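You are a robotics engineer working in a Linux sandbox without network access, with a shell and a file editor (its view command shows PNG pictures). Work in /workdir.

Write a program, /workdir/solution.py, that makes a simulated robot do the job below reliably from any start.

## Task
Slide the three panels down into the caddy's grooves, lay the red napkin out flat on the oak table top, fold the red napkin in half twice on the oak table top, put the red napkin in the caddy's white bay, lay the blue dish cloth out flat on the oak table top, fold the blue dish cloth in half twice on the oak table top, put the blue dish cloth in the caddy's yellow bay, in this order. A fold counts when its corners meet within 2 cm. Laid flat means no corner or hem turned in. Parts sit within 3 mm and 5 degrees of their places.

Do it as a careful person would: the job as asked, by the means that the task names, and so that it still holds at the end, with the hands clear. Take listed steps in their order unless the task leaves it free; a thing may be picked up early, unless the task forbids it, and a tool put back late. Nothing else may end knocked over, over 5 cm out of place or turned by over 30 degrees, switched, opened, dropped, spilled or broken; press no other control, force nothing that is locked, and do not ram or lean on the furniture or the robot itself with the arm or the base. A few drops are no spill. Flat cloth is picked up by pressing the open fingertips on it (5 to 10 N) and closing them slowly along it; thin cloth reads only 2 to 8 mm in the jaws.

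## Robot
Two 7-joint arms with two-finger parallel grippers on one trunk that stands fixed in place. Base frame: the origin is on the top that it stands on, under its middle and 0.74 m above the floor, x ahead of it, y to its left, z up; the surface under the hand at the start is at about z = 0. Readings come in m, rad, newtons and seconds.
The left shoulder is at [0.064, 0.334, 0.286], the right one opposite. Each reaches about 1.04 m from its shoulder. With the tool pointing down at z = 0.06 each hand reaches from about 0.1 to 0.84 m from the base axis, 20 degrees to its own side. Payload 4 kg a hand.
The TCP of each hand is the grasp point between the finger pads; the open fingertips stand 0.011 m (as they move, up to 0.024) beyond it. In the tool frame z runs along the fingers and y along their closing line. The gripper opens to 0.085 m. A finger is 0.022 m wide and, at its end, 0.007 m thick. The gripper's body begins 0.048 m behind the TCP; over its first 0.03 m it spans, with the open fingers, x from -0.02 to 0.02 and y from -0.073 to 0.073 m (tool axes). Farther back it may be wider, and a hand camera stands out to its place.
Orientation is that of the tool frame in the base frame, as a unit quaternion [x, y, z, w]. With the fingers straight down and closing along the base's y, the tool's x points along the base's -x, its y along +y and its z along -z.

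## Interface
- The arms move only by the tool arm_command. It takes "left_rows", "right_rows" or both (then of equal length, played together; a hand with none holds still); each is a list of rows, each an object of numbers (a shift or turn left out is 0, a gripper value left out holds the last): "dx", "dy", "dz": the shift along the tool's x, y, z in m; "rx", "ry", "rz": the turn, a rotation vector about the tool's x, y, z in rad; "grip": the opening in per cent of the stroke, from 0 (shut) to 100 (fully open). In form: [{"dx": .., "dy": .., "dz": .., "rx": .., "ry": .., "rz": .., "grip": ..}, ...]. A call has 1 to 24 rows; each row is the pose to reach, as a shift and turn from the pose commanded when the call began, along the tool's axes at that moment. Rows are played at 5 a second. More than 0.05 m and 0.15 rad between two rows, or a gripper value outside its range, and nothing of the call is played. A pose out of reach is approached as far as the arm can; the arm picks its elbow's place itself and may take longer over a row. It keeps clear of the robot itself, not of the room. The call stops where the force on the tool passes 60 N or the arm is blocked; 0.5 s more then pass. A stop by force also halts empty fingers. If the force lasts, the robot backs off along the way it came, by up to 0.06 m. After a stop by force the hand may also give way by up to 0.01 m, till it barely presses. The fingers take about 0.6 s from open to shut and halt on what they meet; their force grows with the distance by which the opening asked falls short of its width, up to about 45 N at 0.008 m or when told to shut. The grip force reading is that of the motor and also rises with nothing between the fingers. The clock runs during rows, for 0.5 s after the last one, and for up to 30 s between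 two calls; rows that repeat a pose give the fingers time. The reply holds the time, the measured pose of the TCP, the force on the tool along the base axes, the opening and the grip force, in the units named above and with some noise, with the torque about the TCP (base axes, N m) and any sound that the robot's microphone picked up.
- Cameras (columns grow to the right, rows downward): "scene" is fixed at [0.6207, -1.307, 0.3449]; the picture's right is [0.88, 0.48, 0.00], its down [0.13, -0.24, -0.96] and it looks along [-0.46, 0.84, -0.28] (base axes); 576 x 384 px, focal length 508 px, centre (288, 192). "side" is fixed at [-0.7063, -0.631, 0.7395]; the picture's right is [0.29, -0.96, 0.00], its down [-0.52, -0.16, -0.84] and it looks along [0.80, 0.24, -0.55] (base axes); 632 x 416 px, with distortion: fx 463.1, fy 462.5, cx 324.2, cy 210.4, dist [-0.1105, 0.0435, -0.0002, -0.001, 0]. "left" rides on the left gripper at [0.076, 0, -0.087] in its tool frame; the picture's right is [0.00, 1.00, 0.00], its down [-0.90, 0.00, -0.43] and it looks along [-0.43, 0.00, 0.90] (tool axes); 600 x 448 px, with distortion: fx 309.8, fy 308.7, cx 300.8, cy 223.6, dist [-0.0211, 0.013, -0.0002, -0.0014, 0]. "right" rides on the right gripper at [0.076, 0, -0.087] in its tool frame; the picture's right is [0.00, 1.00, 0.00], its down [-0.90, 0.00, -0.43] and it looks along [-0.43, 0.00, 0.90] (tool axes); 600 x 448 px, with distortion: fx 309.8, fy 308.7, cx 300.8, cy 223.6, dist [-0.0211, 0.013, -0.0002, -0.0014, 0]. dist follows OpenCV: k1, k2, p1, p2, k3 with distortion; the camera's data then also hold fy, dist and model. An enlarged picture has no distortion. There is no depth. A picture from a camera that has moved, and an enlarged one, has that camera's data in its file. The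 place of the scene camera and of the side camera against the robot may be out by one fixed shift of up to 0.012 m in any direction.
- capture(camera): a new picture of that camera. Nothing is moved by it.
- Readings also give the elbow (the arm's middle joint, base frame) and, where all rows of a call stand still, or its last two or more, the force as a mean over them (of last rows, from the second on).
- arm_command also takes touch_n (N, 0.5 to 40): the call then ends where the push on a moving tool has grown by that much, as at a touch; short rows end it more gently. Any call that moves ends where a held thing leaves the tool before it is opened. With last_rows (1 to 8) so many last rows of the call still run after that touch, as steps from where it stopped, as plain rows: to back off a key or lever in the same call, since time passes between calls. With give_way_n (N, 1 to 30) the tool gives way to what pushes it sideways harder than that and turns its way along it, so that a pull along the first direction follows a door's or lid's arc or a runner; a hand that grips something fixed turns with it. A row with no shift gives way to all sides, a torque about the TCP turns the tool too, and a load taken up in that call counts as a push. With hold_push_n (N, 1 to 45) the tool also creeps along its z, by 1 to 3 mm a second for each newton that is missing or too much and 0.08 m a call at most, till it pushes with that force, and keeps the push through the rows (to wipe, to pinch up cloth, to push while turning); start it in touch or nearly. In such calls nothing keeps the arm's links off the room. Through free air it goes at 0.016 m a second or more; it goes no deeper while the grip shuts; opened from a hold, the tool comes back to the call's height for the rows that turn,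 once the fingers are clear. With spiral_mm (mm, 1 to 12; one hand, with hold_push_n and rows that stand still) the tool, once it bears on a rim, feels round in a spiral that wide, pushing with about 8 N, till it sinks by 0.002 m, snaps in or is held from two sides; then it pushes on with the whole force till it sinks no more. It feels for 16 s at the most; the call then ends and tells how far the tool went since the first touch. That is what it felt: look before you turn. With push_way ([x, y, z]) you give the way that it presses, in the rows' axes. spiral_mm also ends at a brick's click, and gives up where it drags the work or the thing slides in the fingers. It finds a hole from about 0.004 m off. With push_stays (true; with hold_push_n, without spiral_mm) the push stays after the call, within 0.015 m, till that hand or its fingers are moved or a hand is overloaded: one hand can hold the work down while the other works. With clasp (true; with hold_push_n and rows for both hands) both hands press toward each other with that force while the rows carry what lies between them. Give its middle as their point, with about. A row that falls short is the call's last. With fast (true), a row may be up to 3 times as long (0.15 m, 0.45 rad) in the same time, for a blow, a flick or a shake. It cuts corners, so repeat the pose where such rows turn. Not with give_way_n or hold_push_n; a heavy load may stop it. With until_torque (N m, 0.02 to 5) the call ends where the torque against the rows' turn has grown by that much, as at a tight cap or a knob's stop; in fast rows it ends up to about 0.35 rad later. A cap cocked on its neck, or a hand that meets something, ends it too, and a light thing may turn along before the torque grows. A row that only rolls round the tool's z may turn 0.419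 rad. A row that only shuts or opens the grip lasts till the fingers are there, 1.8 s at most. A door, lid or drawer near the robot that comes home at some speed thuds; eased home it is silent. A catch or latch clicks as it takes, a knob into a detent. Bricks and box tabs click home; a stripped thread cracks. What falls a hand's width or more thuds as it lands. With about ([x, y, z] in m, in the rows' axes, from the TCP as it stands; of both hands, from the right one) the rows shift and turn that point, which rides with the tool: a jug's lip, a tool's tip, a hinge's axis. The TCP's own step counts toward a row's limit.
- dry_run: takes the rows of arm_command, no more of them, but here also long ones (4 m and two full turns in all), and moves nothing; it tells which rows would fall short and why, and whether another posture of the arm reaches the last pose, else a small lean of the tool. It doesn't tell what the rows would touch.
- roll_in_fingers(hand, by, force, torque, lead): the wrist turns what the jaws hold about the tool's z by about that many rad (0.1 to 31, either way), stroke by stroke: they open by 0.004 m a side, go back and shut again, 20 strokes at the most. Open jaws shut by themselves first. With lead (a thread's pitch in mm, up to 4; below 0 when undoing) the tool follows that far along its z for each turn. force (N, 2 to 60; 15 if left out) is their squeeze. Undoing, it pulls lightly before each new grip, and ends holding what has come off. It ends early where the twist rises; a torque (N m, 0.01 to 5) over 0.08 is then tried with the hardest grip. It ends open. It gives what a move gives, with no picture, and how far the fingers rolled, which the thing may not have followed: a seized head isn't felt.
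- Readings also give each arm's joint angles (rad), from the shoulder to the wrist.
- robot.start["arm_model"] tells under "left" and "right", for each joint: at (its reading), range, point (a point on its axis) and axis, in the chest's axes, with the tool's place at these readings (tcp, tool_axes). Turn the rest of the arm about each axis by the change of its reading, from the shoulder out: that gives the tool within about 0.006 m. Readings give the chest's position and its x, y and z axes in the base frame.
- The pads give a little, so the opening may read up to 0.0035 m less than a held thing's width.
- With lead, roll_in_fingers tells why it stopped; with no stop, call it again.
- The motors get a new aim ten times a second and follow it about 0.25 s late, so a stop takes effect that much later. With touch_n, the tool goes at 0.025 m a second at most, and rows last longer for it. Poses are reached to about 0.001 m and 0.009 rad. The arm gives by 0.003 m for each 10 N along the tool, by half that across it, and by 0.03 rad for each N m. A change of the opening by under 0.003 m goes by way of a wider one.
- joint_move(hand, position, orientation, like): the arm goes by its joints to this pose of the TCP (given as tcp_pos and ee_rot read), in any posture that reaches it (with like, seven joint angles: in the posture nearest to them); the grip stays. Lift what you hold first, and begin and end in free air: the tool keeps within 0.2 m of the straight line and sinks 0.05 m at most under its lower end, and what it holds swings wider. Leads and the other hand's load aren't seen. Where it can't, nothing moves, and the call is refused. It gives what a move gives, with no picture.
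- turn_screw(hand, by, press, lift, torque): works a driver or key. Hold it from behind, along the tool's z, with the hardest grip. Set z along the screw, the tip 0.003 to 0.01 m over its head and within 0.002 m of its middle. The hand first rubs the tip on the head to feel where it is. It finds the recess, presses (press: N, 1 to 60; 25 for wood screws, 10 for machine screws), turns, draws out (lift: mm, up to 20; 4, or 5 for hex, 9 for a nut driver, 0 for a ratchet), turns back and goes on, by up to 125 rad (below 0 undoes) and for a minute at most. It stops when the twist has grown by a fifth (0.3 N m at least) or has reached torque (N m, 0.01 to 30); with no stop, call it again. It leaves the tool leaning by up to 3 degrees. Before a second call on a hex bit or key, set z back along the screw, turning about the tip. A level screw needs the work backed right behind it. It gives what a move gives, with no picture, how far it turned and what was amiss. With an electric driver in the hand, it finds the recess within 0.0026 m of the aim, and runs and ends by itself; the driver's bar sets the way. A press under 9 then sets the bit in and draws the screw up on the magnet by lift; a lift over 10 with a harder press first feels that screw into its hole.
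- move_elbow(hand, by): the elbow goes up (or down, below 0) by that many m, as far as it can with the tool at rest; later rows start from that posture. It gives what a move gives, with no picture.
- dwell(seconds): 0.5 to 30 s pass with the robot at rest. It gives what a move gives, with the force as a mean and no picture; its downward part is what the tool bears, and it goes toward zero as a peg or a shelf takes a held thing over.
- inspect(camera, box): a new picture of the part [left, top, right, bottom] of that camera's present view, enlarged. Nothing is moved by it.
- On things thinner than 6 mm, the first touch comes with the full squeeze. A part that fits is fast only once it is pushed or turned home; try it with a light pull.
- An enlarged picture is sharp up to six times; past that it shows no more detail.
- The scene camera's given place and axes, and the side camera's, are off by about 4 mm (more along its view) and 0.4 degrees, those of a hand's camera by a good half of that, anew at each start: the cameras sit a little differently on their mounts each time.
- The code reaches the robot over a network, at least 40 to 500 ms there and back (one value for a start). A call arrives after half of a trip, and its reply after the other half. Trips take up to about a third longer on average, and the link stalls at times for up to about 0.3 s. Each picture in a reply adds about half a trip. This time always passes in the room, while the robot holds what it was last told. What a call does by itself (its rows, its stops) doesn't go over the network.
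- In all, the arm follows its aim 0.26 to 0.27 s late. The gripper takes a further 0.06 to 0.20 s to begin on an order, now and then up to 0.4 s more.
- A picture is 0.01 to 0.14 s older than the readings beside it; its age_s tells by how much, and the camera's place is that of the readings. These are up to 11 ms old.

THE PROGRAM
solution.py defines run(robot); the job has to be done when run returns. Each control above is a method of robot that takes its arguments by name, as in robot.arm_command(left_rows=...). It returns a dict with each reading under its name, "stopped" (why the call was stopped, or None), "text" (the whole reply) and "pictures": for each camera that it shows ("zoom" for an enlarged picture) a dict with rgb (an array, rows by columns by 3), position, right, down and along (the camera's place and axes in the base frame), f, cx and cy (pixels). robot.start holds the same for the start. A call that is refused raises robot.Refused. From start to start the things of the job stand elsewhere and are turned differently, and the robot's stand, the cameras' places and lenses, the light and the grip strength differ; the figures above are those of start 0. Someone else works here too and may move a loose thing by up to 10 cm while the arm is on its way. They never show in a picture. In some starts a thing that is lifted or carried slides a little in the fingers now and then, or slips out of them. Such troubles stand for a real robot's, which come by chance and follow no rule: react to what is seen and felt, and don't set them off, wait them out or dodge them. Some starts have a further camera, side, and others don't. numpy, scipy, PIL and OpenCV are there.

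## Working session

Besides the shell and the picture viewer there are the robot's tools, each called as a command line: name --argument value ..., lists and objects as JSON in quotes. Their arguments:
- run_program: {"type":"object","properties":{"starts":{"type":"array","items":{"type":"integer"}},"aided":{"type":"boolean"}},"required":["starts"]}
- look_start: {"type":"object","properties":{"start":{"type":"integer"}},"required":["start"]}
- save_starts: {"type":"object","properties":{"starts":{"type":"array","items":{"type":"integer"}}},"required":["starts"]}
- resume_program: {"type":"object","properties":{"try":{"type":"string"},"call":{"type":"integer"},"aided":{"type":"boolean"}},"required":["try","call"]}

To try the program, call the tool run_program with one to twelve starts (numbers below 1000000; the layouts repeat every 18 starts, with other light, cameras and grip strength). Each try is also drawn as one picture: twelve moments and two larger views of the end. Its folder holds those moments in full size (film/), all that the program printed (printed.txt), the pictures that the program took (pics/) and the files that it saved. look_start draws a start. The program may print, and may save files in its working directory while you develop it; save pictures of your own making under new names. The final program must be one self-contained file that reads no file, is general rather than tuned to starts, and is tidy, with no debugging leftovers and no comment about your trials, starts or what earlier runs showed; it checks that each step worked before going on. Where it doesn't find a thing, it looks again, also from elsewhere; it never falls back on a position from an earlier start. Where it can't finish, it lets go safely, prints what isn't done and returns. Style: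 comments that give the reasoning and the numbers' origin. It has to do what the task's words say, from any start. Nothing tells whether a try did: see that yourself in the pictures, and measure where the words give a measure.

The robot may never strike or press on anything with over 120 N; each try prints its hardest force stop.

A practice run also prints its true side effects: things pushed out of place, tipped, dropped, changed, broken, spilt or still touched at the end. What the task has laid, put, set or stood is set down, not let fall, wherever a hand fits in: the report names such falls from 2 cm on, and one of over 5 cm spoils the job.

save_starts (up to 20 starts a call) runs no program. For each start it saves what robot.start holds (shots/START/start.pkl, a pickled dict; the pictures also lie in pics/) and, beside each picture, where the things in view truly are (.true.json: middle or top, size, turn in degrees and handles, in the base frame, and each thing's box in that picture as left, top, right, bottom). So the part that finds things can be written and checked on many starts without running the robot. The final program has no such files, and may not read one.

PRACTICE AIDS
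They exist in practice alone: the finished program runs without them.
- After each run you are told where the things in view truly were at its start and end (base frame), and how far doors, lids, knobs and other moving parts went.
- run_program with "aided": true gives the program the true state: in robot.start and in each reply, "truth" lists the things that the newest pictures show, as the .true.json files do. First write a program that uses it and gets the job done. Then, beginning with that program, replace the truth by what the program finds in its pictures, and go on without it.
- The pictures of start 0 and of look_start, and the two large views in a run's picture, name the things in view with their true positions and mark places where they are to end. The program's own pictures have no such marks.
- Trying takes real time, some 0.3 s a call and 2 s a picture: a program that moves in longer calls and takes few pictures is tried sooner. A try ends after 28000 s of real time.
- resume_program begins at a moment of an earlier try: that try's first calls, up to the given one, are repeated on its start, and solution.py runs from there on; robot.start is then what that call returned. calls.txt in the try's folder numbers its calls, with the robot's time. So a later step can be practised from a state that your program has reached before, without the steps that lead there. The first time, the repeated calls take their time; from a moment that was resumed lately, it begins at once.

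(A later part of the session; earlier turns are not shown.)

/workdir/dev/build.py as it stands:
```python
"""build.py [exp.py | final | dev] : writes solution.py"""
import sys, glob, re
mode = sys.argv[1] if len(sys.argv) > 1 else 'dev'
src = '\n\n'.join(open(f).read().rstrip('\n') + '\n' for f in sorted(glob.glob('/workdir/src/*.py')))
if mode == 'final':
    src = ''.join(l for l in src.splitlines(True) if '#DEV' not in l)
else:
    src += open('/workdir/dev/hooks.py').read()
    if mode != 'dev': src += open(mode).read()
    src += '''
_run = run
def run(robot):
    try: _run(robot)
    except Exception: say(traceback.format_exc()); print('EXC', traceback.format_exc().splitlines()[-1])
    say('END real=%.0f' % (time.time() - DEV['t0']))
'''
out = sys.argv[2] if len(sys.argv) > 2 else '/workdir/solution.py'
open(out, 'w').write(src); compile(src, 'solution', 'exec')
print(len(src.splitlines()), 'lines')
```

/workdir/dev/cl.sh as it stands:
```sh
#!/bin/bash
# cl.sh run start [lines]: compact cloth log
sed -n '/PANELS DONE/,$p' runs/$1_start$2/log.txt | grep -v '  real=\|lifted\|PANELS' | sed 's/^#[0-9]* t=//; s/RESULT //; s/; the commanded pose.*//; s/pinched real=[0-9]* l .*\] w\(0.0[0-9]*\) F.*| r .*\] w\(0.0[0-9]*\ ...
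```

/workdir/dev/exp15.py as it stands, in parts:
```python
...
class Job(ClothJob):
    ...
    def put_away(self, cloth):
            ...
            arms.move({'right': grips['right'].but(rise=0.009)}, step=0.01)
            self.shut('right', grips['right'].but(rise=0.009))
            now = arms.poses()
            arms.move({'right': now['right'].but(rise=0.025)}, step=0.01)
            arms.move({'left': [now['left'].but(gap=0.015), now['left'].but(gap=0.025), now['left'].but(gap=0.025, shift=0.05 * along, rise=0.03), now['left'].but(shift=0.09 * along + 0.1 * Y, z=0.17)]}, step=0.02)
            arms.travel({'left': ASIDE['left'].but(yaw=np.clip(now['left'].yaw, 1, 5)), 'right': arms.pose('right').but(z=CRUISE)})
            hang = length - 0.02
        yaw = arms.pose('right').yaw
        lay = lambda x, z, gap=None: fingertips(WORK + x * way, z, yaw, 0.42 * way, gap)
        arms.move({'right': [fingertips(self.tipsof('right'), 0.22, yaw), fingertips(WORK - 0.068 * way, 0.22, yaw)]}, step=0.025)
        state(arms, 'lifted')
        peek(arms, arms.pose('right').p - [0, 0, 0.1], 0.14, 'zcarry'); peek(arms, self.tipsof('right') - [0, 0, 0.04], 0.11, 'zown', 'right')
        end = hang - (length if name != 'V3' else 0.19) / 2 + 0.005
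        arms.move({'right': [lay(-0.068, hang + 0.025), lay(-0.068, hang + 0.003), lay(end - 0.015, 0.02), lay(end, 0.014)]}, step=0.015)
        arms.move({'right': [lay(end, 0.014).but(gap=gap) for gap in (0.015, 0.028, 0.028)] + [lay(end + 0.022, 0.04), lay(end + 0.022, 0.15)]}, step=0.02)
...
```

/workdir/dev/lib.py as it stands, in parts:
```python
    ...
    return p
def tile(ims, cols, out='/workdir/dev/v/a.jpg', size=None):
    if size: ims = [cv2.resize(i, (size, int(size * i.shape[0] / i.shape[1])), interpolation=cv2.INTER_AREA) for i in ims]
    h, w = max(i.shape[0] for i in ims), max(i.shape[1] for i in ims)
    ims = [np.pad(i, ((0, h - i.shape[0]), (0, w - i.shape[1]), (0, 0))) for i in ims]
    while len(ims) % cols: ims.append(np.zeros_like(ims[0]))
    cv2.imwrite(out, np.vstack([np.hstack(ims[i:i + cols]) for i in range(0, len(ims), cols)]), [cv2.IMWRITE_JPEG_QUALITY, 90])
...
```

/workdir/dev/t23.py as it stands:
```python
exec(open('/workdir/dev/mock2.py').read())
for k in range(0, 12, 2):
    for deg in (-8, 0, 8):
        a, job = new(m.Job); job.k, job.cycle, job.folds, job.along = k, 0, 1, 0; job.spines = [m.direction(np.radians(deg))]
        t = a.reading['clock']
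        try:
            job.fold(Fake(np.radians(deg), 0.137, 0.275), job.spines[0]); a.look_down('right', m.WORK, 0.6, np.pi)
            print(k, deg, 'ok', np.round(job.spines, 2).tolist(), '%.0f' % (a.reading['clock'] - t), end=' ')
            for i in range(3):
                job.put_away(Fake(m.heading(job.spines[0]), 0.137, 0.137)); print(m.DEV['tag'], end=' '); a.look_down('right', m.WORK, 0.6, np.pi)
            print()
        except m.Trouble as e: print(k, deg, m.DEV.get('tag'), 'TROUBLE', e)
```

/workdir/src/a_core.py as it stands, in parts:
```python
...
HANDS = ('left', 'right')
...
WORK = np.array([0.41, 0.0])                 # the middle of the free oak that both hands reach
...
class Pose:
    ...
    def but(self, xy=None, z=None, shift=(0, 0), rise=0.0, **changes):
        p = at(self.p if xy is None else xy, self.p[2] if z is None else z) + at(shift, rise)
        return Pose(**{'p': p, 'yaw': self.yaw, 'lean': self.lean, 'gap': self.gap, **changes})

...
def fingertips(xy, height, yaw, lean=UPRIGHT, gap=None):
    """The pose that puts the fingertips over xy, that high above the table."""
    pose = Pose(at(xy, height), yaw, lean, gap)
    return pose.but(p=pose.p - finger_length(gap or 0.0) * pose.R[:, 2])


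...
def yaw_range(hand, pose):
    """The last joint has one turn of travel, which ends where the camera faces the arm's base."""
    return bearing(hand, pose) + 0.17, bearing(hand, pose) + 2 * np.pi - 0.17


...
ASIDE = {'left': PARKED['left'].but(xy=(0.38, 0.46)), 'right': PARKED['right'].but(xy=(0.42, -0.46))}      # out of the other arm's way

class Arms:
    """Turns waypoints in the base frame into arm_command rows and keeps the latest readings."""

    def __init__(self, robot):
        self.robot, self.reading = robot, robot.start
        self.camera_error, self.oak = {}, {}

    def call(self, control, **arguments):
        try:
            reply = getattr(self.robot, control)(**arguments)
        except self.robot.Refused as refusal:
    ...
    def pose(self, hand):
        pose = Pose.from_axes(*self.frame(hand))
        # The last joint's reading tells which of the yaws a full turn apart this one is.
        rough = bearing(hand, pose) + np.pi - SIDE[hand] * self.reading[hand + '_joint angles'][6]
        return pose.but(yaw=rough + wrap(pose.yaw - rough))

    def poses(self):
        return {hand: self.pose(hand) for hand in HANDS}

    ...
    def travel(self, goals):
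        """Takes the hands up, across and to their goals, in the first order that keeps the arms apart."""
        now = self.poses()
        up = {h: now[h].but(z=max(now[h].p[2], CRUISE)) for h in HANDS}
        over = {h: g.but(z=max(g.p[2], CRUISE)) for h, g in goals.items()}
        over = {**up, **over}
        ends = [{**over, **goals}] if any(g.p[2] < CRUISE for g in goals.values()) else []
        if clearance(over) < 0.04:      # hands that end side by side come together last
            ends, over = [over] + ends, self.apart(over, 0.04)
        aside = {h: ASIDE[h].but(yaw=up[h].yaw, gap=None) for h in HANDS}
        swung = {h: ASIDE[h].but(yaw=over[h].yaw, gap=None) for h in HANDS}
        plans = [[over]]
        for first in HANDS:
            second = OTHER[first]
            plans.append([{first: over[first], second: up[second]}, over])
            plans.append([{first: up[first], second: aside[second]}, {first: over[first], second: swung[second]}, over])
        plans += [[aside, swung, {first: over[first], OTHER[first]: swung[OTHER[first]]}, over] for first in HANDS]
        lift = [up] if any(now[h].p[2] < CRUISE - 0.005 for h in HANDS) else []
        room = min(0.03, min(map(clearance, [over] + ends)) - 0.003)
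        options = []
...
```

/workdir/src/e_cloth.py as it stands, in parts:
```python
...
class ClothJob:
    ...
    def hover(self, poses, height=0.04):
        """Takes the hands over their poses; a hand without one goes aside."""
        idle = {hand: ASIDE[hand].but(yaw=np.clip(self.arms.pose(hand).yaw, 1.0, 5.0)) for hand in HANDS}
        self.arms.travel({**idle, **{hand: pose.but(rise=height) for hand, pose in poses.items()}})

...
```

```bash
cd /workdir && python3 - <<'E'
s=open('src/a_core.py').read()
s=s.replace("""        aside = {h: ASIDE[h].but(yaw=up[h].yaw, gap=None) for h in HANDS}
        swung = {h: ASIDE[h].but(yaw=over[h].yaw, gap=None) for h in HANDS}
""","""        aside, swung = ({h: stand_aside(h, poses[h].yaw) for h in HANDS} for poses in (up, over))
""")
s=s.replace("""

class Arms:""","""

def stand_aside(hand, yaw):
    return ASIDE[hand].but(yaw=np.clip(yaw, *yaw_range(hand, ASIDE[hand])), gap=None)


class Arms:""")
open('src/a_core.py','w').write(s)
s=open('src/e_cloth.py').read()
s=s.replace("idle = {hand: ASIDE[hand].but(yaw=np.clip(self.arms.pose(hand).yaw, 1.0, 5.0)) for hand in HANDS}","idle = {hand: stand_aside(hand, self.arms.pose(hand).yaw) for hand in HANDS}")
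open('src/e_cloth.py','w').write(s)
s=open('dev/exp15.py').read()
s=s.replace("fingertips(WORK + x * way","fingertips(WORK - (0.01, 0.04) + x * way").replace("fingertips(WORK - 0.068 * way","fingertips(WORK - (0.01, 0.04) - 0.068 * way")
open('dev/exp15.py','w').write(s)
E
python3 dev/build.py dev/exp15.py; python3 dev/t23.py 2>&1 | uniq | head -40; PRE="" timeout 100 python3 dev/mock.py 1 runs/019_start47/p009_red.pkl runs/019_start47/p009_red.pkl runs/019_start47/p010*.pkl runs/019_start47/p011*.pkl runs/019_start47/p012*.pkl runs/019_start47/p014*.pkl runs/019_start46/p025*.pkl runs/019_start46/p025*.pkl 2>&1 | grep -v pinched | cut -c1-150 | tail -20
```

```text
1794 lines
0 -8 ok [[1.0, -0.0], [-0.0, -1.0]] 40 movedV3 movedV1 movedV2 
0 0 ok [[1.0, 0.0], [0.0, 1.0]] 32 movedV3 movedV1 movedV2 
0 8 ok [[1.0, 0.0], [0.0, 1.0]] 33 movedV3 movedV1 movedV2 
2 -8 ok [[1.0, -0.0], [-0.0, -1.0]] 40 movedV2 movedV3 movedV1 
2 0 ok [[1.0, 0.0], [0.0, 1.0]] 32 movedV2 movedV3 movedV1 
2 8 ok [[1.0, 0.0], [0.0, 1.0]] 33 movedV2 movedV3 movedV1 
4 -8 ok [[1.0, -0.0], [-0.0, -1.0]] 53 movedV1 movedV2 movedV3 
4 0 ok [[1.0, 0.0], [0.0, 1.0]] 42 movedV1 movedV2 movedV3 
4 8 ok [[1.0, 0.0], [0.0, 1.0]] 43 movedV1 movedV2 movedV3 
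6 -8 ok [[1.0, -0.0], [-0.0, -1.0]] 55 movedV3 movedV1 movedV2 
6 0 ok [[1.0, 0.0], [0.0, 1.0]] 43 movedV3 movedV1 movedV2 
6 8 ok [[1.0, 0.0], [0.0, 1.0]] 43 movedV3 movedV1 movedV2 
8 -8 ok [[1.0, -0.0], [-0.0, -1.0]] 51 movedV2 movedV3 movedV1 
8 0 ok [[1.0, 0.0], [0.0, 1.0]] 39 movedV2 movedV3 movedV1 
8 8 ok [[1.0, 0.0], [0.0, 1.0]] 40 movedV2 movedV3 movedV1 
10 -8 ok [[1.0, -0.0], [-0.0, -1.0]] 51 movedV1 movedV2 movedV3 
10 0 ok [[1.0, 0.0], [0.0, 1.0]] 39 movedV1 movedV2 movedV3 
10 8 ok [[1.0, 0.0], [0.0, 1.0]] 39 movedV1 movedV2 movedV3 
#0 t=0 PANELS DONE
#4 t=8 RESULT 001_red folds -1 A241 
#21 t=39 RESULT 004_red folds -1 A520 s 226 201 283 221 m 22 9 19 5 b 24 21 11 7 g12
#34 t=75 RESULT 005_redspread folds 0 A728 s 269 275 274 266 m 4 13 15 17 b 13 12 22 26 g2
#39 t=89 lifted real=4 l [0.28, 0.113, 0.185] w0.0020 F[0.3, -0.4, 0.5] j-0.2 | r [0.28, -0.113, 0.185] w0.0020 F[-0.5, 0.2, -0.1] j0.6
#45 t=102 RESULT 007_redfold1 folds 1 A370 s 135 271 138 278 m 13 0 1 10 b 11 11 8 11 g2
#58 t=134 RESULT 009_redfold2S3l folds 2 A186 s 136 137 135 136 m 2 2 3 7 b 7 9 9 16 g2
#61 t=141 rise 0.0012 [0.0, 0.02, 0.0]
#63 t=148 lifted real=7 l [0.38, 0.46, 0.3] w0.0850 F[0.3, -0.4, 0.5] j-0.2 | r [0.396, -0.108, 0.244] w0.0020 F[-0.5, 0.2, -0.1] j0.6
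#70 t=159 RESULT 012_redmovedV1 folds 2 A186 s 136 137 135 136 m 2 2 3 7 b 7 9 9 16 g2
```

run_program --starts '[0,1,2,3,4,5,6,7,8,9,10,11]'

```text
start 0: the program ran to its end; ended at 543 s after 188 calls; force stops 0; side effects: none; picture: runs/020_start0/film.png
truly, at the start (base frame, m): linen caddy middle [0.188, -0.547, 0.02], turned -83.0 degrees; caddy panel middle [0.091, -0.759, 0.043], turned -19.0 degrees; caddy panel middle [0.076, -0.802, 0.043], turned -19.0 degrees; caddy panel middle [0.061, -0.846, 0.043], turned -19.0 degrees; red napkin middle [0.369, 0.272, 0.014]; oak table top top [0.33, -0.28, 0.0], turned 90.0 degrees; caddy's white bay top [0.091, -0.56, 0.008], turned -83.0 degrees; blue dish cloth middle [0.403, -0.829, 0.019]; caddy's yellow bay top [0.285, -0.535, 0.008], turned -83.0 degrees
truly, at the end (base frame, m): linen caddy middle [0.188, -0.547, 0.02], turned -83.0 degrees; caddy panel middle [0.091, -0.759, 0.043], turned -19.0 degrees; caddy panel middle [0.076, -0.802, 0.043], turned -19.0 degrees; caddy panel middle [0.061, -0.846, 0.043], turned -19.0 degrees; red napkin middle [0.447, 0.092, 0.012]; oak table top top [0.33, -0.28, 0.0], turned 90.0 degrees; caddy's white bay top [0.091, -0.56, 0.008], turned -83.0 degrees; blue dish cloth middle [0.403, -0.829, 0.019]; caddy's yellow bay top [0.285, -0.535, 0.008], turned -83.0 degrees
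truly, parts that move: white praline box right side turns from 90 (shut) to 0 (open) degrees: 0 at the start, 0 to 0 on the way, 0 at the end; white praline box right front ear turns from 90 (shut) to 0 (open) degrees: -0 at the start, -0 to -0 on the way, -0 at the end; door lever turns from 0 (shut) to 40 (open) degrees: -0 at the start, -0 to -0 on the way, -0 at the end
time

start 1: the program ran to its end; ended at 595 s after 188 calls; force stops 0; side effects: none; picture: runs/020_start1/film.png
truly, at the start (base frame, m): linen caddy middle [0.19, -0.547, 0.02], turned -84.0 degrees; caddy panel middle [0.091, -0.776, 0.043], turned 9.0 degrees; caddy panel middle [0.098, -0.821, 0.043], turned 9.0 degrees; caddy panel middle [0.105, -0.867, 0.043], turned 9.0 degrees; red napkin middle [0.362, 0.302, 0.015]; oak table top top [0.33, -0.28, 0.0], turned 90.0 degrees; caddy's white bay top [0.093, -0.557, 0.008], turned -84.0 degrees; blue dish cloth middle [0.375, -0.843, 0.019]; caddy's yellow bay top [0.287, -0.537, 0.008], turned -84.0 degrees
truly, at the end (base frame, m): linen caddy middle [0.19, -0.547, 0.02], turned -84.0 degrees; caddy panel middle [0.091, -0.776, 0.043], turned 9.0 degrees; caddy panel middle [0.098, -0.821, 0.043], turned 9.0 degrees; caddy panel middle [0.105, -0.867, 0.043], turned 9.0 degrees; red napkin middle [0.411, 0.011, 0.007]; oak table top top [0.33, -0.28, 0.0], turned 90.0 degrees; caddy's white bay top [0.093, -0.557, 0.008], turned -84.0 degrees; blue dish cloth middle [0.375, -0.843, 0.019]; caddy's yellow bay top [0.287, -0.537, 0.008], turned -84.0 degrees
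truly, parts that move: door lever turns from 0 (shut) to 40 (open) degrees: -0 at the start, -0 to -0 on the way, -0 at the end
time

start 2: the program ran to its end; ended at 654 s after 212 calls; force stops 0; side effects: none; picture: runs/020_start2/film.png
truly, at the start (base frame, m): linen caddy middle [0.203, -0.557, 0.02], turned -81.0 degrees; caddy panel middle [0.105, -0.768, 0.043], turned -2.0 degrees; caddy panel middle [0.104, -0.814, 0.043], turned -2.0 degrees; caddy panel middle [0.102, -0.86, 0.043], turned -2.0 degrees; red napkin middle [0.389, 0.311, 0.014]; oak table top top [0.33, -0.28, 0.0], turned 90.0 degrees; caddy's white bay top [0.106, -0.572, 0.008], turned -81.0 degrees; blue dish cloth middle [0.337, -0.821, 0.017]; caddy's yellow bay top [0.299, -0.543, 0.008], turned -81.0 degrees; slotted stand middle [0.104, -0.814, 0.012], turned -92.0 degrees
truly, at the end (base frame, m): linen caddy middle [0.203, -0.557, 0.02], turned -81.0 degrees; caddy panel middle [0.105, -0.768, 0.043], turned -2.0 degrees; caddy panel middle [0.104, -0.814, 0.043], turned -2.0 degrees; caddy panel middle [0.102, -0.86, 0.043], turned -2.0 degrees; red napkin middle [0.425, 0.006, 0.003]; oak table top top [0.33, -0.28, 0.0], turned 90.0 degrees; caddy's white bay top [0.106, -0.572, 0.008], turned -81.0 degrees; blue dish cloth middle [0.337, -0.821, 0.017]; caddy's yellow bay top [0.299, -0.543, 0.008], turned -81.0 degrees
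truly, parts that move: white praline box front wall turns from 90 (shut) to 0 (open) degrees: -0 at the start, -0 to -0 on the way, -0 at the end; white praline box inner wall turns from 90 (shut) to 0 (open) degrees: 0 at the start, 0 to 0 on the way, 0 at the end; white praline box wall top turns from 90 (shut) to 0 (open) degrees: -0 at the start, -0 to -0 on the way, -0 at the end; white praline box right front ear turns from 90 (shut) to 0 (open) degrees: -0 at the start, -0 to -0 on the way, -0 at the end; white praline box right side turns from 90 (shut) to 0 (open) degrees: 0 at the start, 0 to 0 on the way, 0 at the end
time

start 3: the program ran to its end; ended at 528 s after 194 calls; force stops 0; side effects: none; picture: runs/020_start3/film.png
truly, at the start (base frame, m): linen caddy middle [0.165, -0.546, 0.02], turned -90.0 degrees; caddy panel middle [0.071, -0.73, 0.043], turned 18.0 degrees; caddy panel middle [0.085, -0.774, 0.043], turned 18.0 degrees; caddy panel middle [0.099, -0.818, 0.043], turned 18.0 degrees; red napkin middle [0.329, 0.259, 0.014]; oak table top top [0.33, -0.23, 0.0], turned 90.0 degrees; caddy's white bay top [0.068, -0.547, 0.008], turned -90.0 degrees; blue dish cloth middle [0.364, -0.823, 0.017]; caddy's yellow bay top [0.263, -0.546, 0.008], turned -90.0 degrees
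truly, at the end (base frame, m): linen caddy middle [0.165, -0.546, 0.02], turned -90.0 degrees; caddy panel middle [0.071, -0.73, 0.043], turned 18.0 degrees; caddy panel middle [0.085, -0.774, 0.043], turned 18.0 degrees; caddy panel middle [0.099, -0.818, 0.043], turned 18.0 degrees; red napkin middle [0.407, -0.014, 0.008]; oak table top top [0.33, -0.23, 0.0], turned 90.0 degrees; caddy's white bay top [0.068, -0.547, 0.008], turned -90.0 degrees; blue dish cloth middle [0.364, -0.823, 0.017]; caddy's yellow bay top [0.263, -0.546, 0.008], turned -90.0 degrees
truly, parts that move: white praline box right front ear turns from 90 (shut) to 0 (open) degrees: -0 at the start, -0 to -0 on the way, -0 at the end; white praline box right side turns from 90 (shut) to 0 (open) degrees: 0 at the start, 0 to 0 on the way, 0 at the end; door lever turns from 0 (shut) to 40 (open) degrees: -0 at the start, -0 to -0 on the way, -0 at the end
time

start 4: the program ran to its end; ended at 549 s after 203 calls; force stops 0; side effects: none; picture: runs/020_start4/film.png
truly, at the start (base frame, m): linen caddy middle [0.175, -0.536, 0.02], turned -83.0 degrees; caddy panel middle [0.088, -0.745, 0.043], turned -21.0 degrees; caddy panel middle [0.071, -0.788, 0.043], turned -21.0 degrees; caddy panel middle [0.054, -0.831, 0.043], turned -21.0 degrees; red napkin middle [0.37, 0.282, 0.018]; oak table top top [0.33, -0.28, 0.0], turned 90.0 degrees; caddy's white bay top [0.078, -0.548, 0.008], turned -83.0 degrees; blue dish cloth middle [0.343, -0.813, 0.019]; caddy's yellow bay top [0.272, -0.523, 0.008], turned -83.0 degrees
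truly, at the end (base frame, m): linen caddy middle [0.175, -0.536, 0.02], turned -83.0 degrees; caddy panel middle [0.088, -0.745, 0.043], turned -21.0 degrees; caddy panel middle [0.071, -0.788, 0.043], turned -21.0 degrees; caddy panel middle [0.054, -0.831, 0.043], turned -21.0 degrees; red napkin middle [0.421, -0.046, 0.008]; oak table top top [0.33, -0.28, 0.0], turned 90.0 degrees; caddy's white bay top [0.078, -0.548, 0.008], turned -83.0 degrees; blue dish cloth middle [0.343, -0.813, 0.019]; caddy's yellow bay top [0.272, -0.523, 0.008], turned -83.0 degrees
truly, parts that move: white praline box inner wall turns from 90 (shut) to 0 (open) degrees: 0 at the start, 0 to 0 on the way, 0 at the end; white praline box front wall turns from 90 (shut) to 0 (open) degrees: -0 at the start, -0 to -0 on the way, -0 at the end; white praline box wall top turns from 90 (shut) to 0 (open) degrees: -0 at the start, -0 to -0 on the way, -0 at the end; white praline box right side turns from 90 (shut) to 0 (open) degrees: 0 at the start, 0 to 0 on the way, 0 at the end; white praline box right front ear turns from 90 (shut) to 0 (open) degrees: -0 at the start, -0 to -0 on the way, -0 at the end; door lever turns from 0 (shut) to 40 (open) degrees: -0 at the start, -0 to -0 on the way, -0 at the end
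time

start 5: the program ran to its end; ended at 591 s after 212 calls; force stops 0; side effects: none; picture: runs/020_start5/film.png
truly, at the start (base frame, m): linen caddy middle [0.187, -0.562, 0.02], turned -96.0 degrees; caddy panel middle [0.079, -0.748, 0.043], turned 7.0 degrees; caddy panel middle [0.084, -0.794, 0.043], turned 7.0 degrees; caddy panel middle [0.089, -0.84, 0.043], turned 7.0 degrees; red napkin middle [0.417, 0.29, 0.013]; oak table top top [0.33, -0.28, 0.0], turned 90.0 degrees; caddy's white bay top [0.09, -0.551, 0.008], turned -96.0 degrees; blue dish cloth middle [0.31, -0.805, 0.022]; caddy's yellow bay top [0.284, -0.573, 0.008], turned -96.0 degrees
truly, at the end (base frame, m): linen caddy middle [0.187, -0.562, 0.02], turned -96.0 degrees; caddy panel middle [0.079, -0.748, 0.043], turned 7.0 degrees; caddy panel middle [0.084, -0.794, 0.043], turned 7.0 degrees; caddy panel middle [0.089, -0.84, 0.043], turned 7.0 degrees; red napkin middle [0.413, -0.007, 0.007]; oak table top top [0.33, -0.28, 0.0], turned 90.0 degrees; caddy's white bay top [0.09, -0.551, 0.008], turned -96.0 degrees; blue dish cloth middle [0.31, -0.805, 0.022]; caddy's yellow bay top [0.284, -0.573, 0.008], turned -96.0 degrees
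truly, parts that move: door lever turns from 0 (shut) to 40 (open) degrees: -0 at the start, -0 to -0 on the way, -0 at the end
time

start 6: the program ran to its end; ended at 534 s after 185 calls; force stops 0; side effects: none; picture: runs/020_start6/film.png
truly, at the start (base frame, m): linen caddy middle [0.198, -0.524, 0.02], turned -83.0 degrees; caddy panel middle [0.097, -0.75, 0.043], turned -6.0 degrees; caddy panel middle [0.092, -0.795, 0.043], turned -6.0 degrees; caddy panel middle [0.087, -0.841, 0.043], turned -6.0 degrees; red napkin middle [0.336, 0.238, 0.016]; oak table top top [0.33, -0.28, 0.0], turned 90.0 degrees; caddy's white bay top [0.102, -0.536, 0.008], turned -83.0 degrees; blue dish cloth middle [0.331, -0.828, 0.02]; caddy's yellow bay top [0.295, -0.512, 0.008], turned -83.0 degrees
truly, at the end (base frame, m): linen caddy middle [0.198, -0.524, 0.02], turned -83.0 degrees; caddy panel middle [0.097, -0.75, 0.043], turned -6.0 degrees; caddy panel middle [0.092, -0.795, 0.043], turned -6.0 degrees; caddy panel middle [0.087, -0.841, 0.043], turned -6.0 degrees; red napkin middle [0.442, 0.042, 0.007]; oak table top top [0.33, -0.28, 0.0], turned 90.0 degrees; caddy's white bay top [0.102, -0.536, 0.008], turned -83.0 degrees; blue dish cloth middle [0.331, -0.828, 0.02]; caddy's yellow bay top [0.295, -0.512, 0.008], turned -83.0 degrees
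truly, parts that move: white praline box front wall turns from 90 (shut) to 0 (open) degrees: -0 at the start, -0 to -0 on the way, -0 at the end; door lever turns from 0 (shut) to 40 (open) degrees: -0 at the start, -0 to -0 on the way, -0 at the end; white praline box wall top turns from 90 (shut) to 0 (open) degrees: -0 at the start, -0 to -0 on the way, -0 at the end; white praline box inner wall turns from 90 (shut) to 0 (open) degrees: 0 at the start, 0 to 0 on the way, 0 at the end; white praline box right front ear turns from 90 (shut) to 0 (open) degrees: -0 at the start, -0 to -0 on the way, -0 at the end; white praline box right side turns from 90 (shut) to 0 (open) degrees: 0 at the start, 0 to 0 on the way, 0 at the end; white praline box back wall turns from 90 (shut) to 0 (open) degrees: -0 at the start, -0 to -0 on the way, -0 at the end
time

start 7: the program ran to its end; ended at 528 s after 200 calls; force stops 0; side effects: none; picture: runs/020_start7/film.png
truly, at the start (base frame, m): linen caddy middle [0.2, -0.545, 0.02], turned -90.0 degrees; caddy panel middle [0.069, -0.743, 0.043], turned 7.0 degrees; caddy panel middle [0.075, -0.789, 0.043], turned 7.0 degrees; caddy panel middle [0.081, -0.834, 0.043], turned 7.0 degrees; red napkin middle [0.372, 0.271, 0.013]; oak table top top [0.33, -0.28, 0.0], turned 90.0 degrees; caddy's white bay top [0.103, -0.544, 0.008], turned -90.0 degrees; blue dish cloth middle [0.347, -0.847, 0.022]; caddy's yellow bay top [0.298, -0.545, 0.008], turned -90.0 degrees
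truly, at the end (base frame, m): linen caddy middle [0.2, -0.545, 0.02], turned -90.0 degrees; caddy panel middle [0.069, -0.743, 0.043], turned 7.0 degrees; caddy panel middle [0.075, -0.789, 0.043], turned 7.0 degrees; caddy panel middle [0.081, -0.834, 0.043], turned 7.0 degrees; red napkin middle [0.397, -0.044, 0.01]; oak table top top [0.33, -0.28, 0.0], turned 90.0 degrees; caddy's white bay top [0.103, -0.544, 0.008], turned -90.0 degrees; blue dish cloth middle [0.347, -0.847, 0.022]; caddy's yellow bay top [0.298, -0.545, 0.008], turned -90.0 degrees
truly, parts that move: door lever turns from 0 (shut) to 40 (open) degrees: -0 at the start, -0 to -0 on the way, -0 at the end
time

start 8: the program ran to its end; ended at 494 s after 179 calls; force stops 0; side effects: none; picture: runs/020_start8/film.png
truly, at the start (base frame, m): linen caddy middle [0.185, -0.554, 0.02], turned -88.0 degrees; caddy panel middle [0.076, -0.759, 0.043], turned 9.0 degrees; caddy panel middle [0.083, -0.804, 0.043], turned 9.0 degrees; caddy panel middle [0.091, -0.85, 0.043], turned 9.0 degrees; red napkin middle [0.335, 0.287, 0.014]; oak table top top [0.33, -0.28, 0.0], turned 90.0 degrees; caddy's white bay top [0.088, -0.558, 0.008], turned -88.0 degrees; blue dish cloth middle [0.362, -0.831, 0.015]; caddy's yellow bay top [0.283, -0.55, 0.008], turned -88.0 degrees
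truly, at the end (base frame, m): linen caddy middle [0.185, -0.554, 0.02], turned -88.0 degrees; caddy panel middle [0.076, -0.759, 0.043], turned 9.0 degrees; caddy panel middle [0.083, -0.804, 0.043], turned 9.0 degrees; caddy panel middle [0.091, -0.85, 0.043], turned 9.0 degrees; red napkin middle [0.412, -0.007, 0.008]; oak table top top [0.33, -0.28, 0.0], turned 90.0 degrees; caddy's white bay top [0.088, -0.558, 0.008], turned -88.0 degrees; blue dish cloth middle [0.362, -0.831, 0.015]; caddy's yellow bay top [0.283, -0.55, 0.008], turned -88.0 degrees
truly, parts that move: white praline box inner wall turns from 90 (shut) to 0 (open) degrees: 0 at the start, 0 to 0 on the way, 0 at the end; white praline box wall top turns from 90 (shut) to 0 (open) degrees: -0 at the start, -0 to -0 on the way, -0 at the end; white praline box front wall turns from 90 (shut) to 0 (open) degrees: -0 at the start, -0 to -0 on the way, -0 at the end; white praline box right side turns from 90 (shut) to 0 (open) degrees: 0 at the start, 0 to 0 on the way, 0 at the end; white praline box right front ear turns from 90 (shut) to 0 (open) degrees: -0 at the start, -0 to -0 on the way, -0 at the end; door lever turns from 0 (shut) to 40 (open) degrees: -0 at the start, -0 to -0 on the way, -0 at the end
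time

start 9: the program ran to its end; ended at 529 s after 190 calls; force stops 0; side effects: none; picture: runs/020_start9/film.png
truly, at the start (base frame, m): linen caddy middle [0.173, -0.564, 0.02], turned -86.0 degrees; caddy panel middle [0.054, -0.779, 0.043], turned 1.0 degrees; caddy panel middle [0.055, -0.825, 0.043], turned 1.0 degrees; caddy panel middle [0.056, -0.871, 0.043], turned 1.0 degrees; red napkin middle [0.415, 0.24, 0.015]; oak table top top [0.33, -0.28, 0.0], turned 90.0 degrees; caddy's white bay top [0.076, -0.571, 0.008], turned -86.0 degrees; blue dish cloth middle [0.315, -0.845, 0.018]; caddy's yellow bay top [0.271, -0.558, 0.008], turned -86.0 degrees
truly, at the end (base frame, m): linen caddy middle [0.173, -0.564, 0.02], turned -86.0 degrees; caddy panel middle [0.054, -0.779, 0.043], turned 1.0 degrees; caddy panel middle [0.055, -0.825, 0.043], turned 1.0 degrees; caddy panel middle [0.056, -0.871, 0.043], turned 1.0 degrees; red napkin middle [0.385, -0.059, 0.014]; oak table top top [0.33, -0.28, 0.0], turned 90.0 degrees; caddy's white bay top [0.076, -0.571, 0.008], turned -86.0 degrees; blue dish cloth middle [0.315, -0.845, 0.018]; caddy's yellow bay top [0.271, -0.558, 0.008], turned -86.0 degrees
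truly, parts that move: door lever turns from 0 (shut) to 40 (open) degrees: -0 at the start, -0 to -0 on the way, -0 at the end
time

start 10: the program ran to its end; ended at 535 s after 199 calls; force stops 0; side effects: none; picture: runs/020_start10/film.png
truly, at the start (base frame, m): linen caddy middle [0.192, -0.543, 0.02], turned -89.0 degrees; caddy panel middle [0.09, -0.777, 0.043], turned -13.0 degrees; caddy panel middle [0.08, -0.822, 0.043], turned -13.0 degrees; caddy panel middle [0.069, -0.867, 0.043], turned -13.0 degrees; red napkin middle [0.359, 0.245, 0.013]; oak table top top [0.33, -0.28, 0.0], turned 90.0 degrees; caddy's white bay top [0.095, -0.545, 0.008], turned -89.0 degrees; blue dish cloth middle [0.346, -0.815, 0.021]; caddy's yellow bay top [0.29, -0.542, 0.008], turned -89.0 degrees
truly, at the end (base frame, m): linen caddy middle [0.192, -0.543, 0.02], turned -89.0 degrees; caddy panel middle [0.09, -0.777, 0.043], turned -13.0 degrees; caddy panel middle [0.08, -0.822, 0.043], turned -13.0 degrees; caddy panel middle [0.069, -0.867, 0.043], turned -13.0 degrees; red napkin middle [0.401, -0.024, 0.004]; oak table top top [0.33, -0.28, 0.0], turned 90.0 degrees; caddy's white bay top [0.095, -0.545, 0.008], turned -89.0 degrees; blue dish cloth middle [0.346, -0.815, 0.021]; caddy's yellow bay top [0.29, -0.542, 0.008], turned -89.0 degrees
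truly, parts that move: white praline box inner wall turns from 90 (shut) to 0 (open) degrees: 0 at the start, 0 to 0 on the way, 0 at the end; white praline box wall top turns from 90 (shut) to 0 (open) degrees: -0 at the start, -0 to -0 on the way, -0 at the end; white praline box front wall turns from 90 (shut) to 0 (open) degrees: -0 at the start, -0 to -0 on the way, -0 at the end; door lever turns from 0 (shut) to 40 (open) degrees: -0 at the start, -0 to -0 on the way, -0 at the end; white praline box right front ear turns from 90 (shut) to 0 (open) degrees: -0 at the start, -0 to -0 on the way, -0 at the end
time

start 11: the program ran to its end; ended at 577 s after 192 calls; force stops 0; side effects: none; picture: runs/020_start11/film.png
truly, at the start (base frame, m): linen caddy middle [0.185, -0.557, 0.02], turned -88.0 degrees; caddy panel middle [0.09, -0.786, 0.043], turned -17.0 degrees; caddy panel middle [0.076, -0.83, 0.043], turned -17.0 degrees; caddy panel middle [0.062, -0.874, 0.043], turned -17.0 degrees; red napkin middle [0.364, 0.289, 0.015]; oak table top top [0.33, -0.28, 0.0], turned 90.0 degrees; caddy's white bay top [0.087, -0.561, 0.008], turned -88.0 degrees; blue dish cloth middle [0.391, -0.848, 0.019]; caddy's yellow bay top [0.282, -0.554, 0.008], turned -88.0 degrees
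truly, at the end (base frame, m): linen caddy middle [0.185, -0.557, 0.02], turned -88.0 degrees; caddy panel middle [0.09, -0.786, 0.043], turned -17.0 degrees; caddy panel middle [0.076, -0.83, 0.043], turned -17.0 degrees; caddy panel middle [0.062, -0.874, 0.043], turned -17.0 degrees; red napkin middle [0.428, -0.022, 0.012]; oak table top top [0.33, -0.28, 0.0], turned 90.0 degrees; caddy's white bay top [0.087, -0.561, 0.008], turned -88.0 degrees; blue dish cloth middle [0.391, -0.848, 0.019]; caddy's yellow bay top [0.282, -0.554, 0.008], turned -88.0 degrees
truly, parts that move: white praline box front wall turns from 90 (shut) to 0 (open) degrees: -0 at the start, -0 to -0 on the way, -0 at the end; white praline box inner wall turns from 90 (shut) to 0 (open) degrees: 0 at the start, 0 to 0 on the way, 0 at the end; white praline box wall top turns from 90 (shut) to 0 (open) degrees: -0 at the start, -0 to -0 on the way, -0 at the end; white praline box right front ear turns from 90 (shut) to 0 (open) degrees: -0 at the start, -0 to -0 on the way, -0 at the end; door lever turns from 0 (shut) to 40 (open) degrees: -0 at the start, -0 to -0 on the way, -0 at the end; white praline box right side turns from 90 (shut) to 0 (open) degrees: 0 at the start, 0 to 0 on the way, 0 at the end
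time
```

```bash
cd /workdir; for s in 0 1 2 3 4 5 6 7 8 9 10 11; do echo "== $s"; bash dev/cl.sh 020 $s 80 | grep -i "fold2\|moved\|TROUBLE" | sed 's/ m .* g/ g/; s/_red/ /' | cut -c1-110; done
```

```text
== 0
510 019 fold2S3x f-1 A224  (.015,.021)
== 1
93 TROUBLE stopped in row 4 (right hand): the held thing left the tool
212 TROUBLE a pinch missed (.001,.018)
503 TROUBLE stopped in row 3 (right hand): the held thing left the tool
595 019 fold2S3l f-1 A217 s 135 181 148 133 g7 (.063,.028)
== 2
== 3
212 009 fold2S12l f-1 A219  (.023,.056)
457 019 fold2T1l f2 A198 s 137 132 139 158 g3 (.023,.604) (.023,.089)
481 022 movedV1 f2 A188 s 143 130 127 159 g9 (.023)
528 026 movedV2 f-1 A190 s 134 140 131 161 g3 (.024,.604) (.024,.023)
== 4
225 010 fold2T1x f-1 A214 s 147 138 145 167 g6 (.044,.604) (.024,.120)
464 020 fold2T2x f2 A181 s 135 132 130 137 g3 (.606,.026) (.030,.026)
518 024 movedV2 f2 A186 s 131 134 139 139 g2 (.054,.607) (.028,.028)
549 027 movedV3 f2 A188 s 142 126 142 155 g4 (.053)
== 5
590 022 fold2T1l f2 A198 s 139 138 136 153 g3 (.030,.605) (.030,.028)
== 6
257 011 fold2T2x f2 A189 s 137 132 133 144 g7 (.028,.603) (.028,.085)
295 014 movedV3 f2 A200 s 137 144 142 154 g14 (.072)
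322 017 movedV1 f2 A191 s 144 135 133 148 g4 (.062)
389 021 movedV2 f2 A200 s 158 135 128 155 g3 (.085,.604) (.036,.029)
511 TROUBLE a corner has slipped
== 7
184 009 fold2T2l f2 A200 s 147 147 135 145 g4 (.075,.599) (.020,.026)
208 012 movedV1 f-1 A180 s 143 84 143 157 g24 (.016)
421 021 fold2T3l f2 A186 s 127 138 139 136 g3 (.604,.023) (.028,.023)
478 025 movedV2 f2 A189 s 132 139 144 135 g3 (.071,.602) (.026,.029)
504 028 movedV3 f2 A188 s 145 131 128 151 g12 (.027)
528 031 movedV1 f2 A200 s 148 136 142 148 g9 (.026)
== 8
188 009 fold2T3x f2 A186 s 139 134 125 139 g4 (.032,.604) (.032,.027)
188 TROUBLE the arms would meet
195 010 movedV2 f2 A186 s 140 134 125 140 g3
226 013 movedV3 f2 A184 s 139 127 132 150 g4 (.029)
252 016 movedV1 f2 A179 s 141 124 126 135 g6 (.063)
494 026 fold2T4x f2 A189 s 126 139 137 151 g4 (.027,.599) (.024,.096)
== 9
201 009 fold2T3l f2 A179 s 133 126 137 139 g3 (.602,.049) (.047,.025)
232 012 movedV3 f2 A174 s 128 125 143 138 g5 (.044)
256 015 movedV1 f2 A186 s 134 141 132 146 g2 (.027)
319 019 movedV2 f2 A189 s 140 139 132 147 g5 (.039,.600) (.040,.023)
454 TROUBLE a pinch missed (.017,.001)
== 10
148 008 fold2T4x f2 A192 s 132 131 137 160 g3 (.027,.603) (.027,.031)
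173 011 movedV1 f2 A189 s 129 142 134 149 g4 (.052)
234 015 movedV2 f2 A197 s 149 137 129 158 g4 (.029,.600) (.029,.029)
269 018 movedV3 f2 A179 s 140 121 132 155 g2 (.074)
484 027 fold2S3x f2 A191 s 132 138 143 137 g1 (.036,.028)
535 031 movedV2 f2 A187 s 140 139 133 135 g2 (.076,.602) (.028,.032)
== 11
198 009 fold2T4l f2 A179 s 128 134 141 130 g3 (.604,.025) (.032,.025)
251 013 movedV2 f2 A190 s 132 137 141 138 g3 (.029,.603) (.026,.036)
281 016 movedV3 f-1 A152  (.029)
```

```bash
cd /workdir && cat > dev/seq.py <<'E'
"""seq.py run pattern before after size cols starts...: for each file matching pattern, the files from `before` earlier to `after` later"""
import sys,glob,cv2,numpy as np,os,fnmatch
run,pat,b,a,sz,cols=sys.argv[1],sys.argv[2],int(sys.argv[3]),int(sys.argv[4]),int(sys.argv[5]),int(sys.argv[6])
rows=[]
for s in sys.argv[7:]:
    fs=sorted(glob.glob(f'/workdir/runs/{run}_start{s}/x*.jpg'))
    for i,f in enumerate(fs):
        if not any(fnmatch.fnmatch(os.path.basename(f),p) for p in pat.split(',')): continue
        r=[]
        for g in fs[max(0,i-b):i+a+1]:
            im=cv2.imread(g)
            if im.shape[0]==im.shape[1]==540 and os.environ.get('CROP','1')=='1':
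                c=int(os.environ.get('HALF',130)); hsv=im.astype(int); m=(hsv[...,2]>2.2*hsv[...,1])|(hsv[...,0]>1.3*hsv[...,2]); ys,xs=np.nonzero(m)
                y,x=(int(np.clip(np.median(v),c,540-c)) if len(v) else 270 for v in (ys,xs)); im=im[y-c:y+c,x-c:x+c]
            im=cv2.resize(im,(int(sz*im.shape[1]/im.shape[0]),sz),interpolation=cv2.INTER_AREA)
            cv2.putText(im,s+':'+os.path.basename(g)[1:-4],(2,12),0,0.42,(0,255,255),1); r.append(im)
        rows.append(np.hstack(r))
w=max(r.shape[1] for r in rows); rows=[np.pad(r,((0,2),(0,w-r.shape[1]+6),(0,0))) for r in rows]
while len(rows)%cols: rows.append(np.zeros_like(rows[0]))
cv2.imwrite('/workdir/dev/v/a.jpg',np.vstack([np.hstack(rows[i:i+cols]) for i in range(0,len(rows),cols)]),[cv2.IMWRITE_JPEG_QUALITY,90])
E
python3 dev/seq.py 020 'x*fold2T*' 2 0 240 2 3 4 5 6 7 8 9 10 11
```

```text
(no output)
```

View /workdir/dev/v/a.jpg

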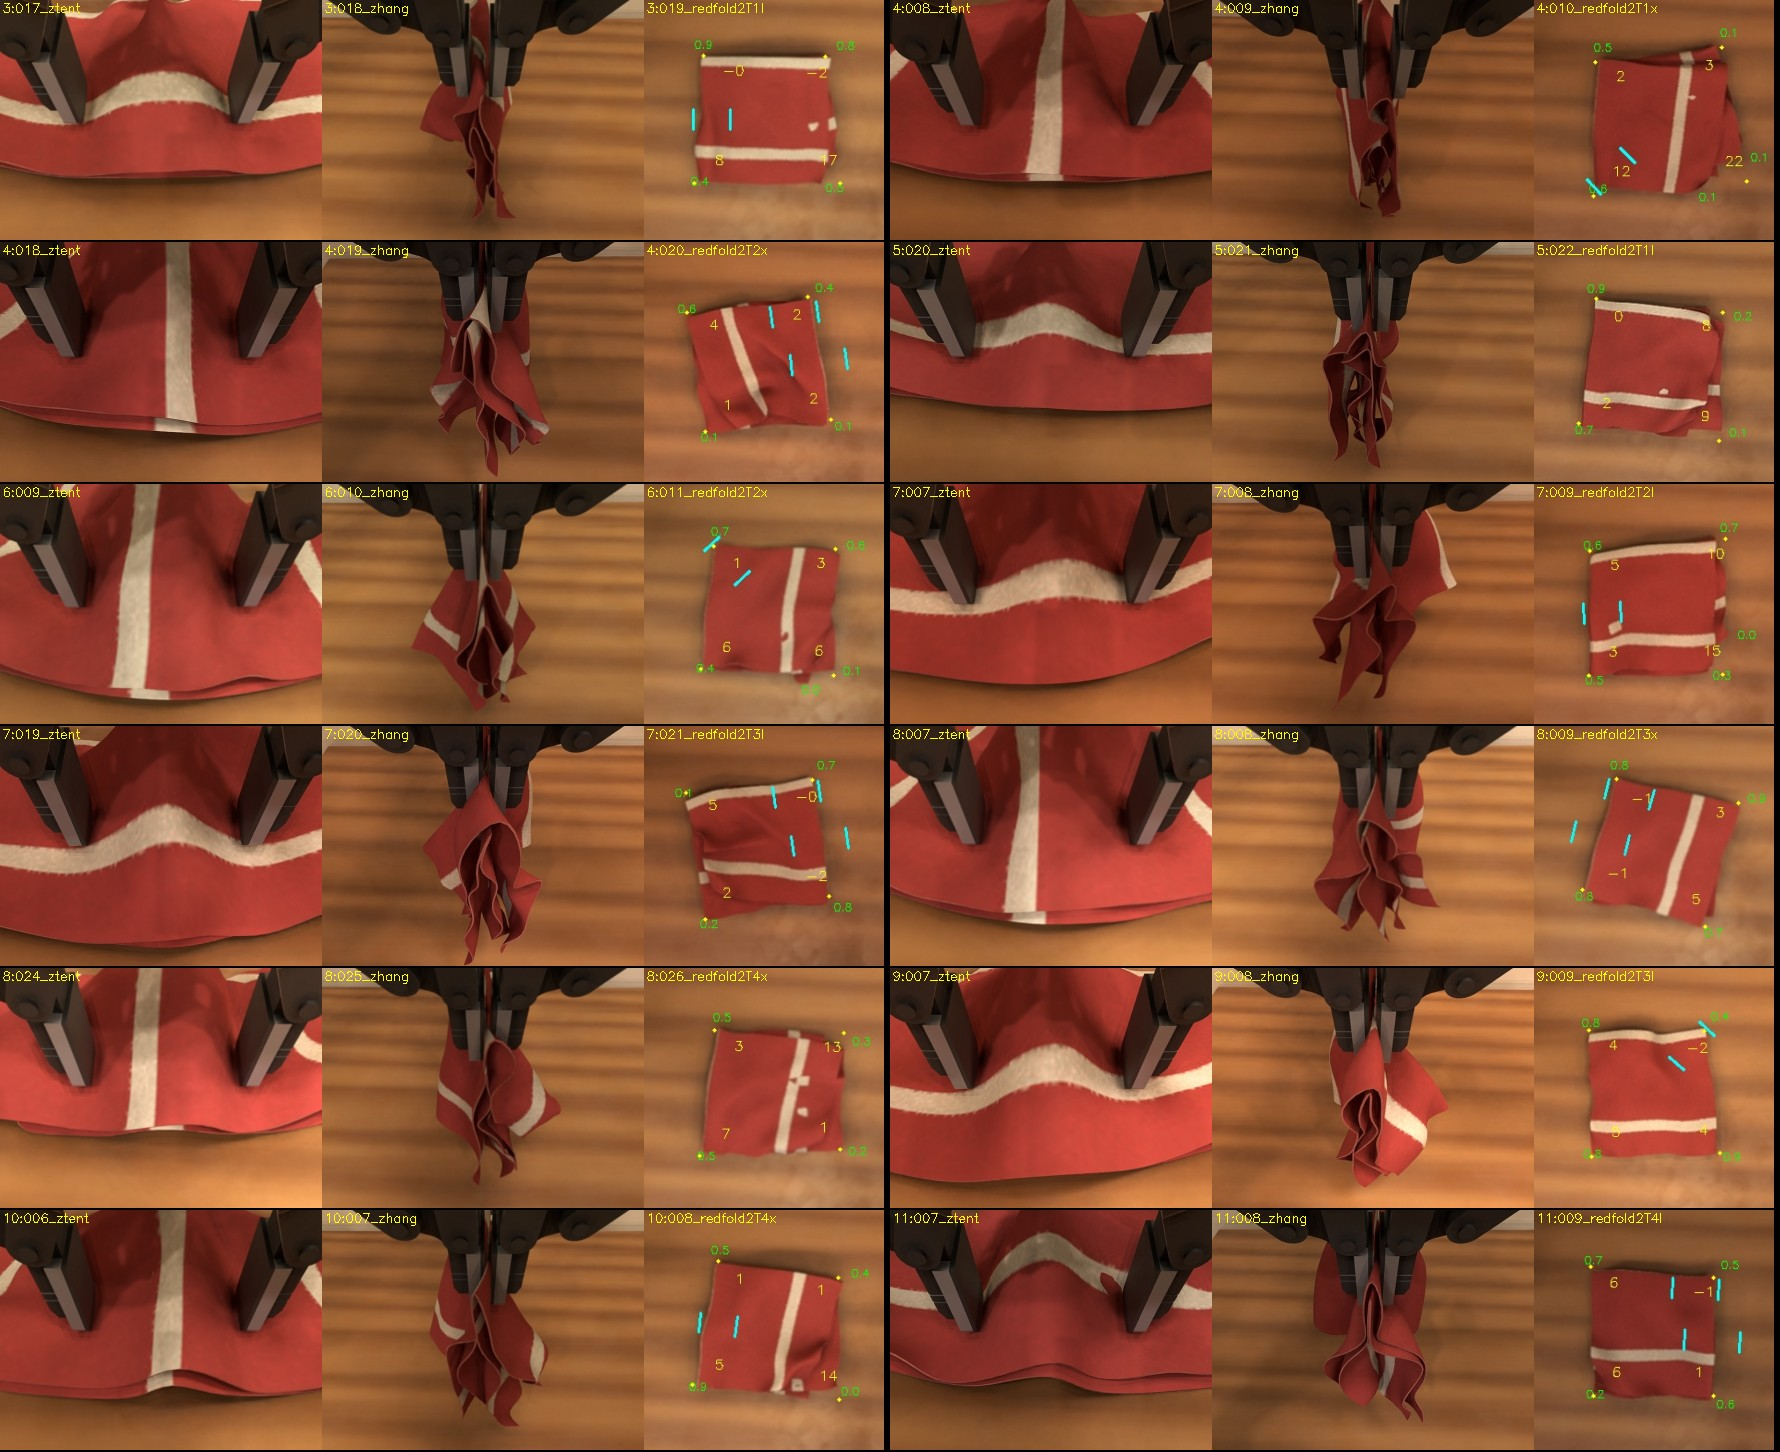

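```bash
cd /workdir && python3 dev/seq.py 020 'x*movedV2*' 4 0 215 1 3 4 6 7 9 10 11; cp dev/v/a.jpg dev/v/b.jpg; python3 dev/seq.py 020 'x*movedV1*,x*movedV3*' 3 0 200 2 3 4 6 7 8 9 10 11
```

```text
(no output)
```

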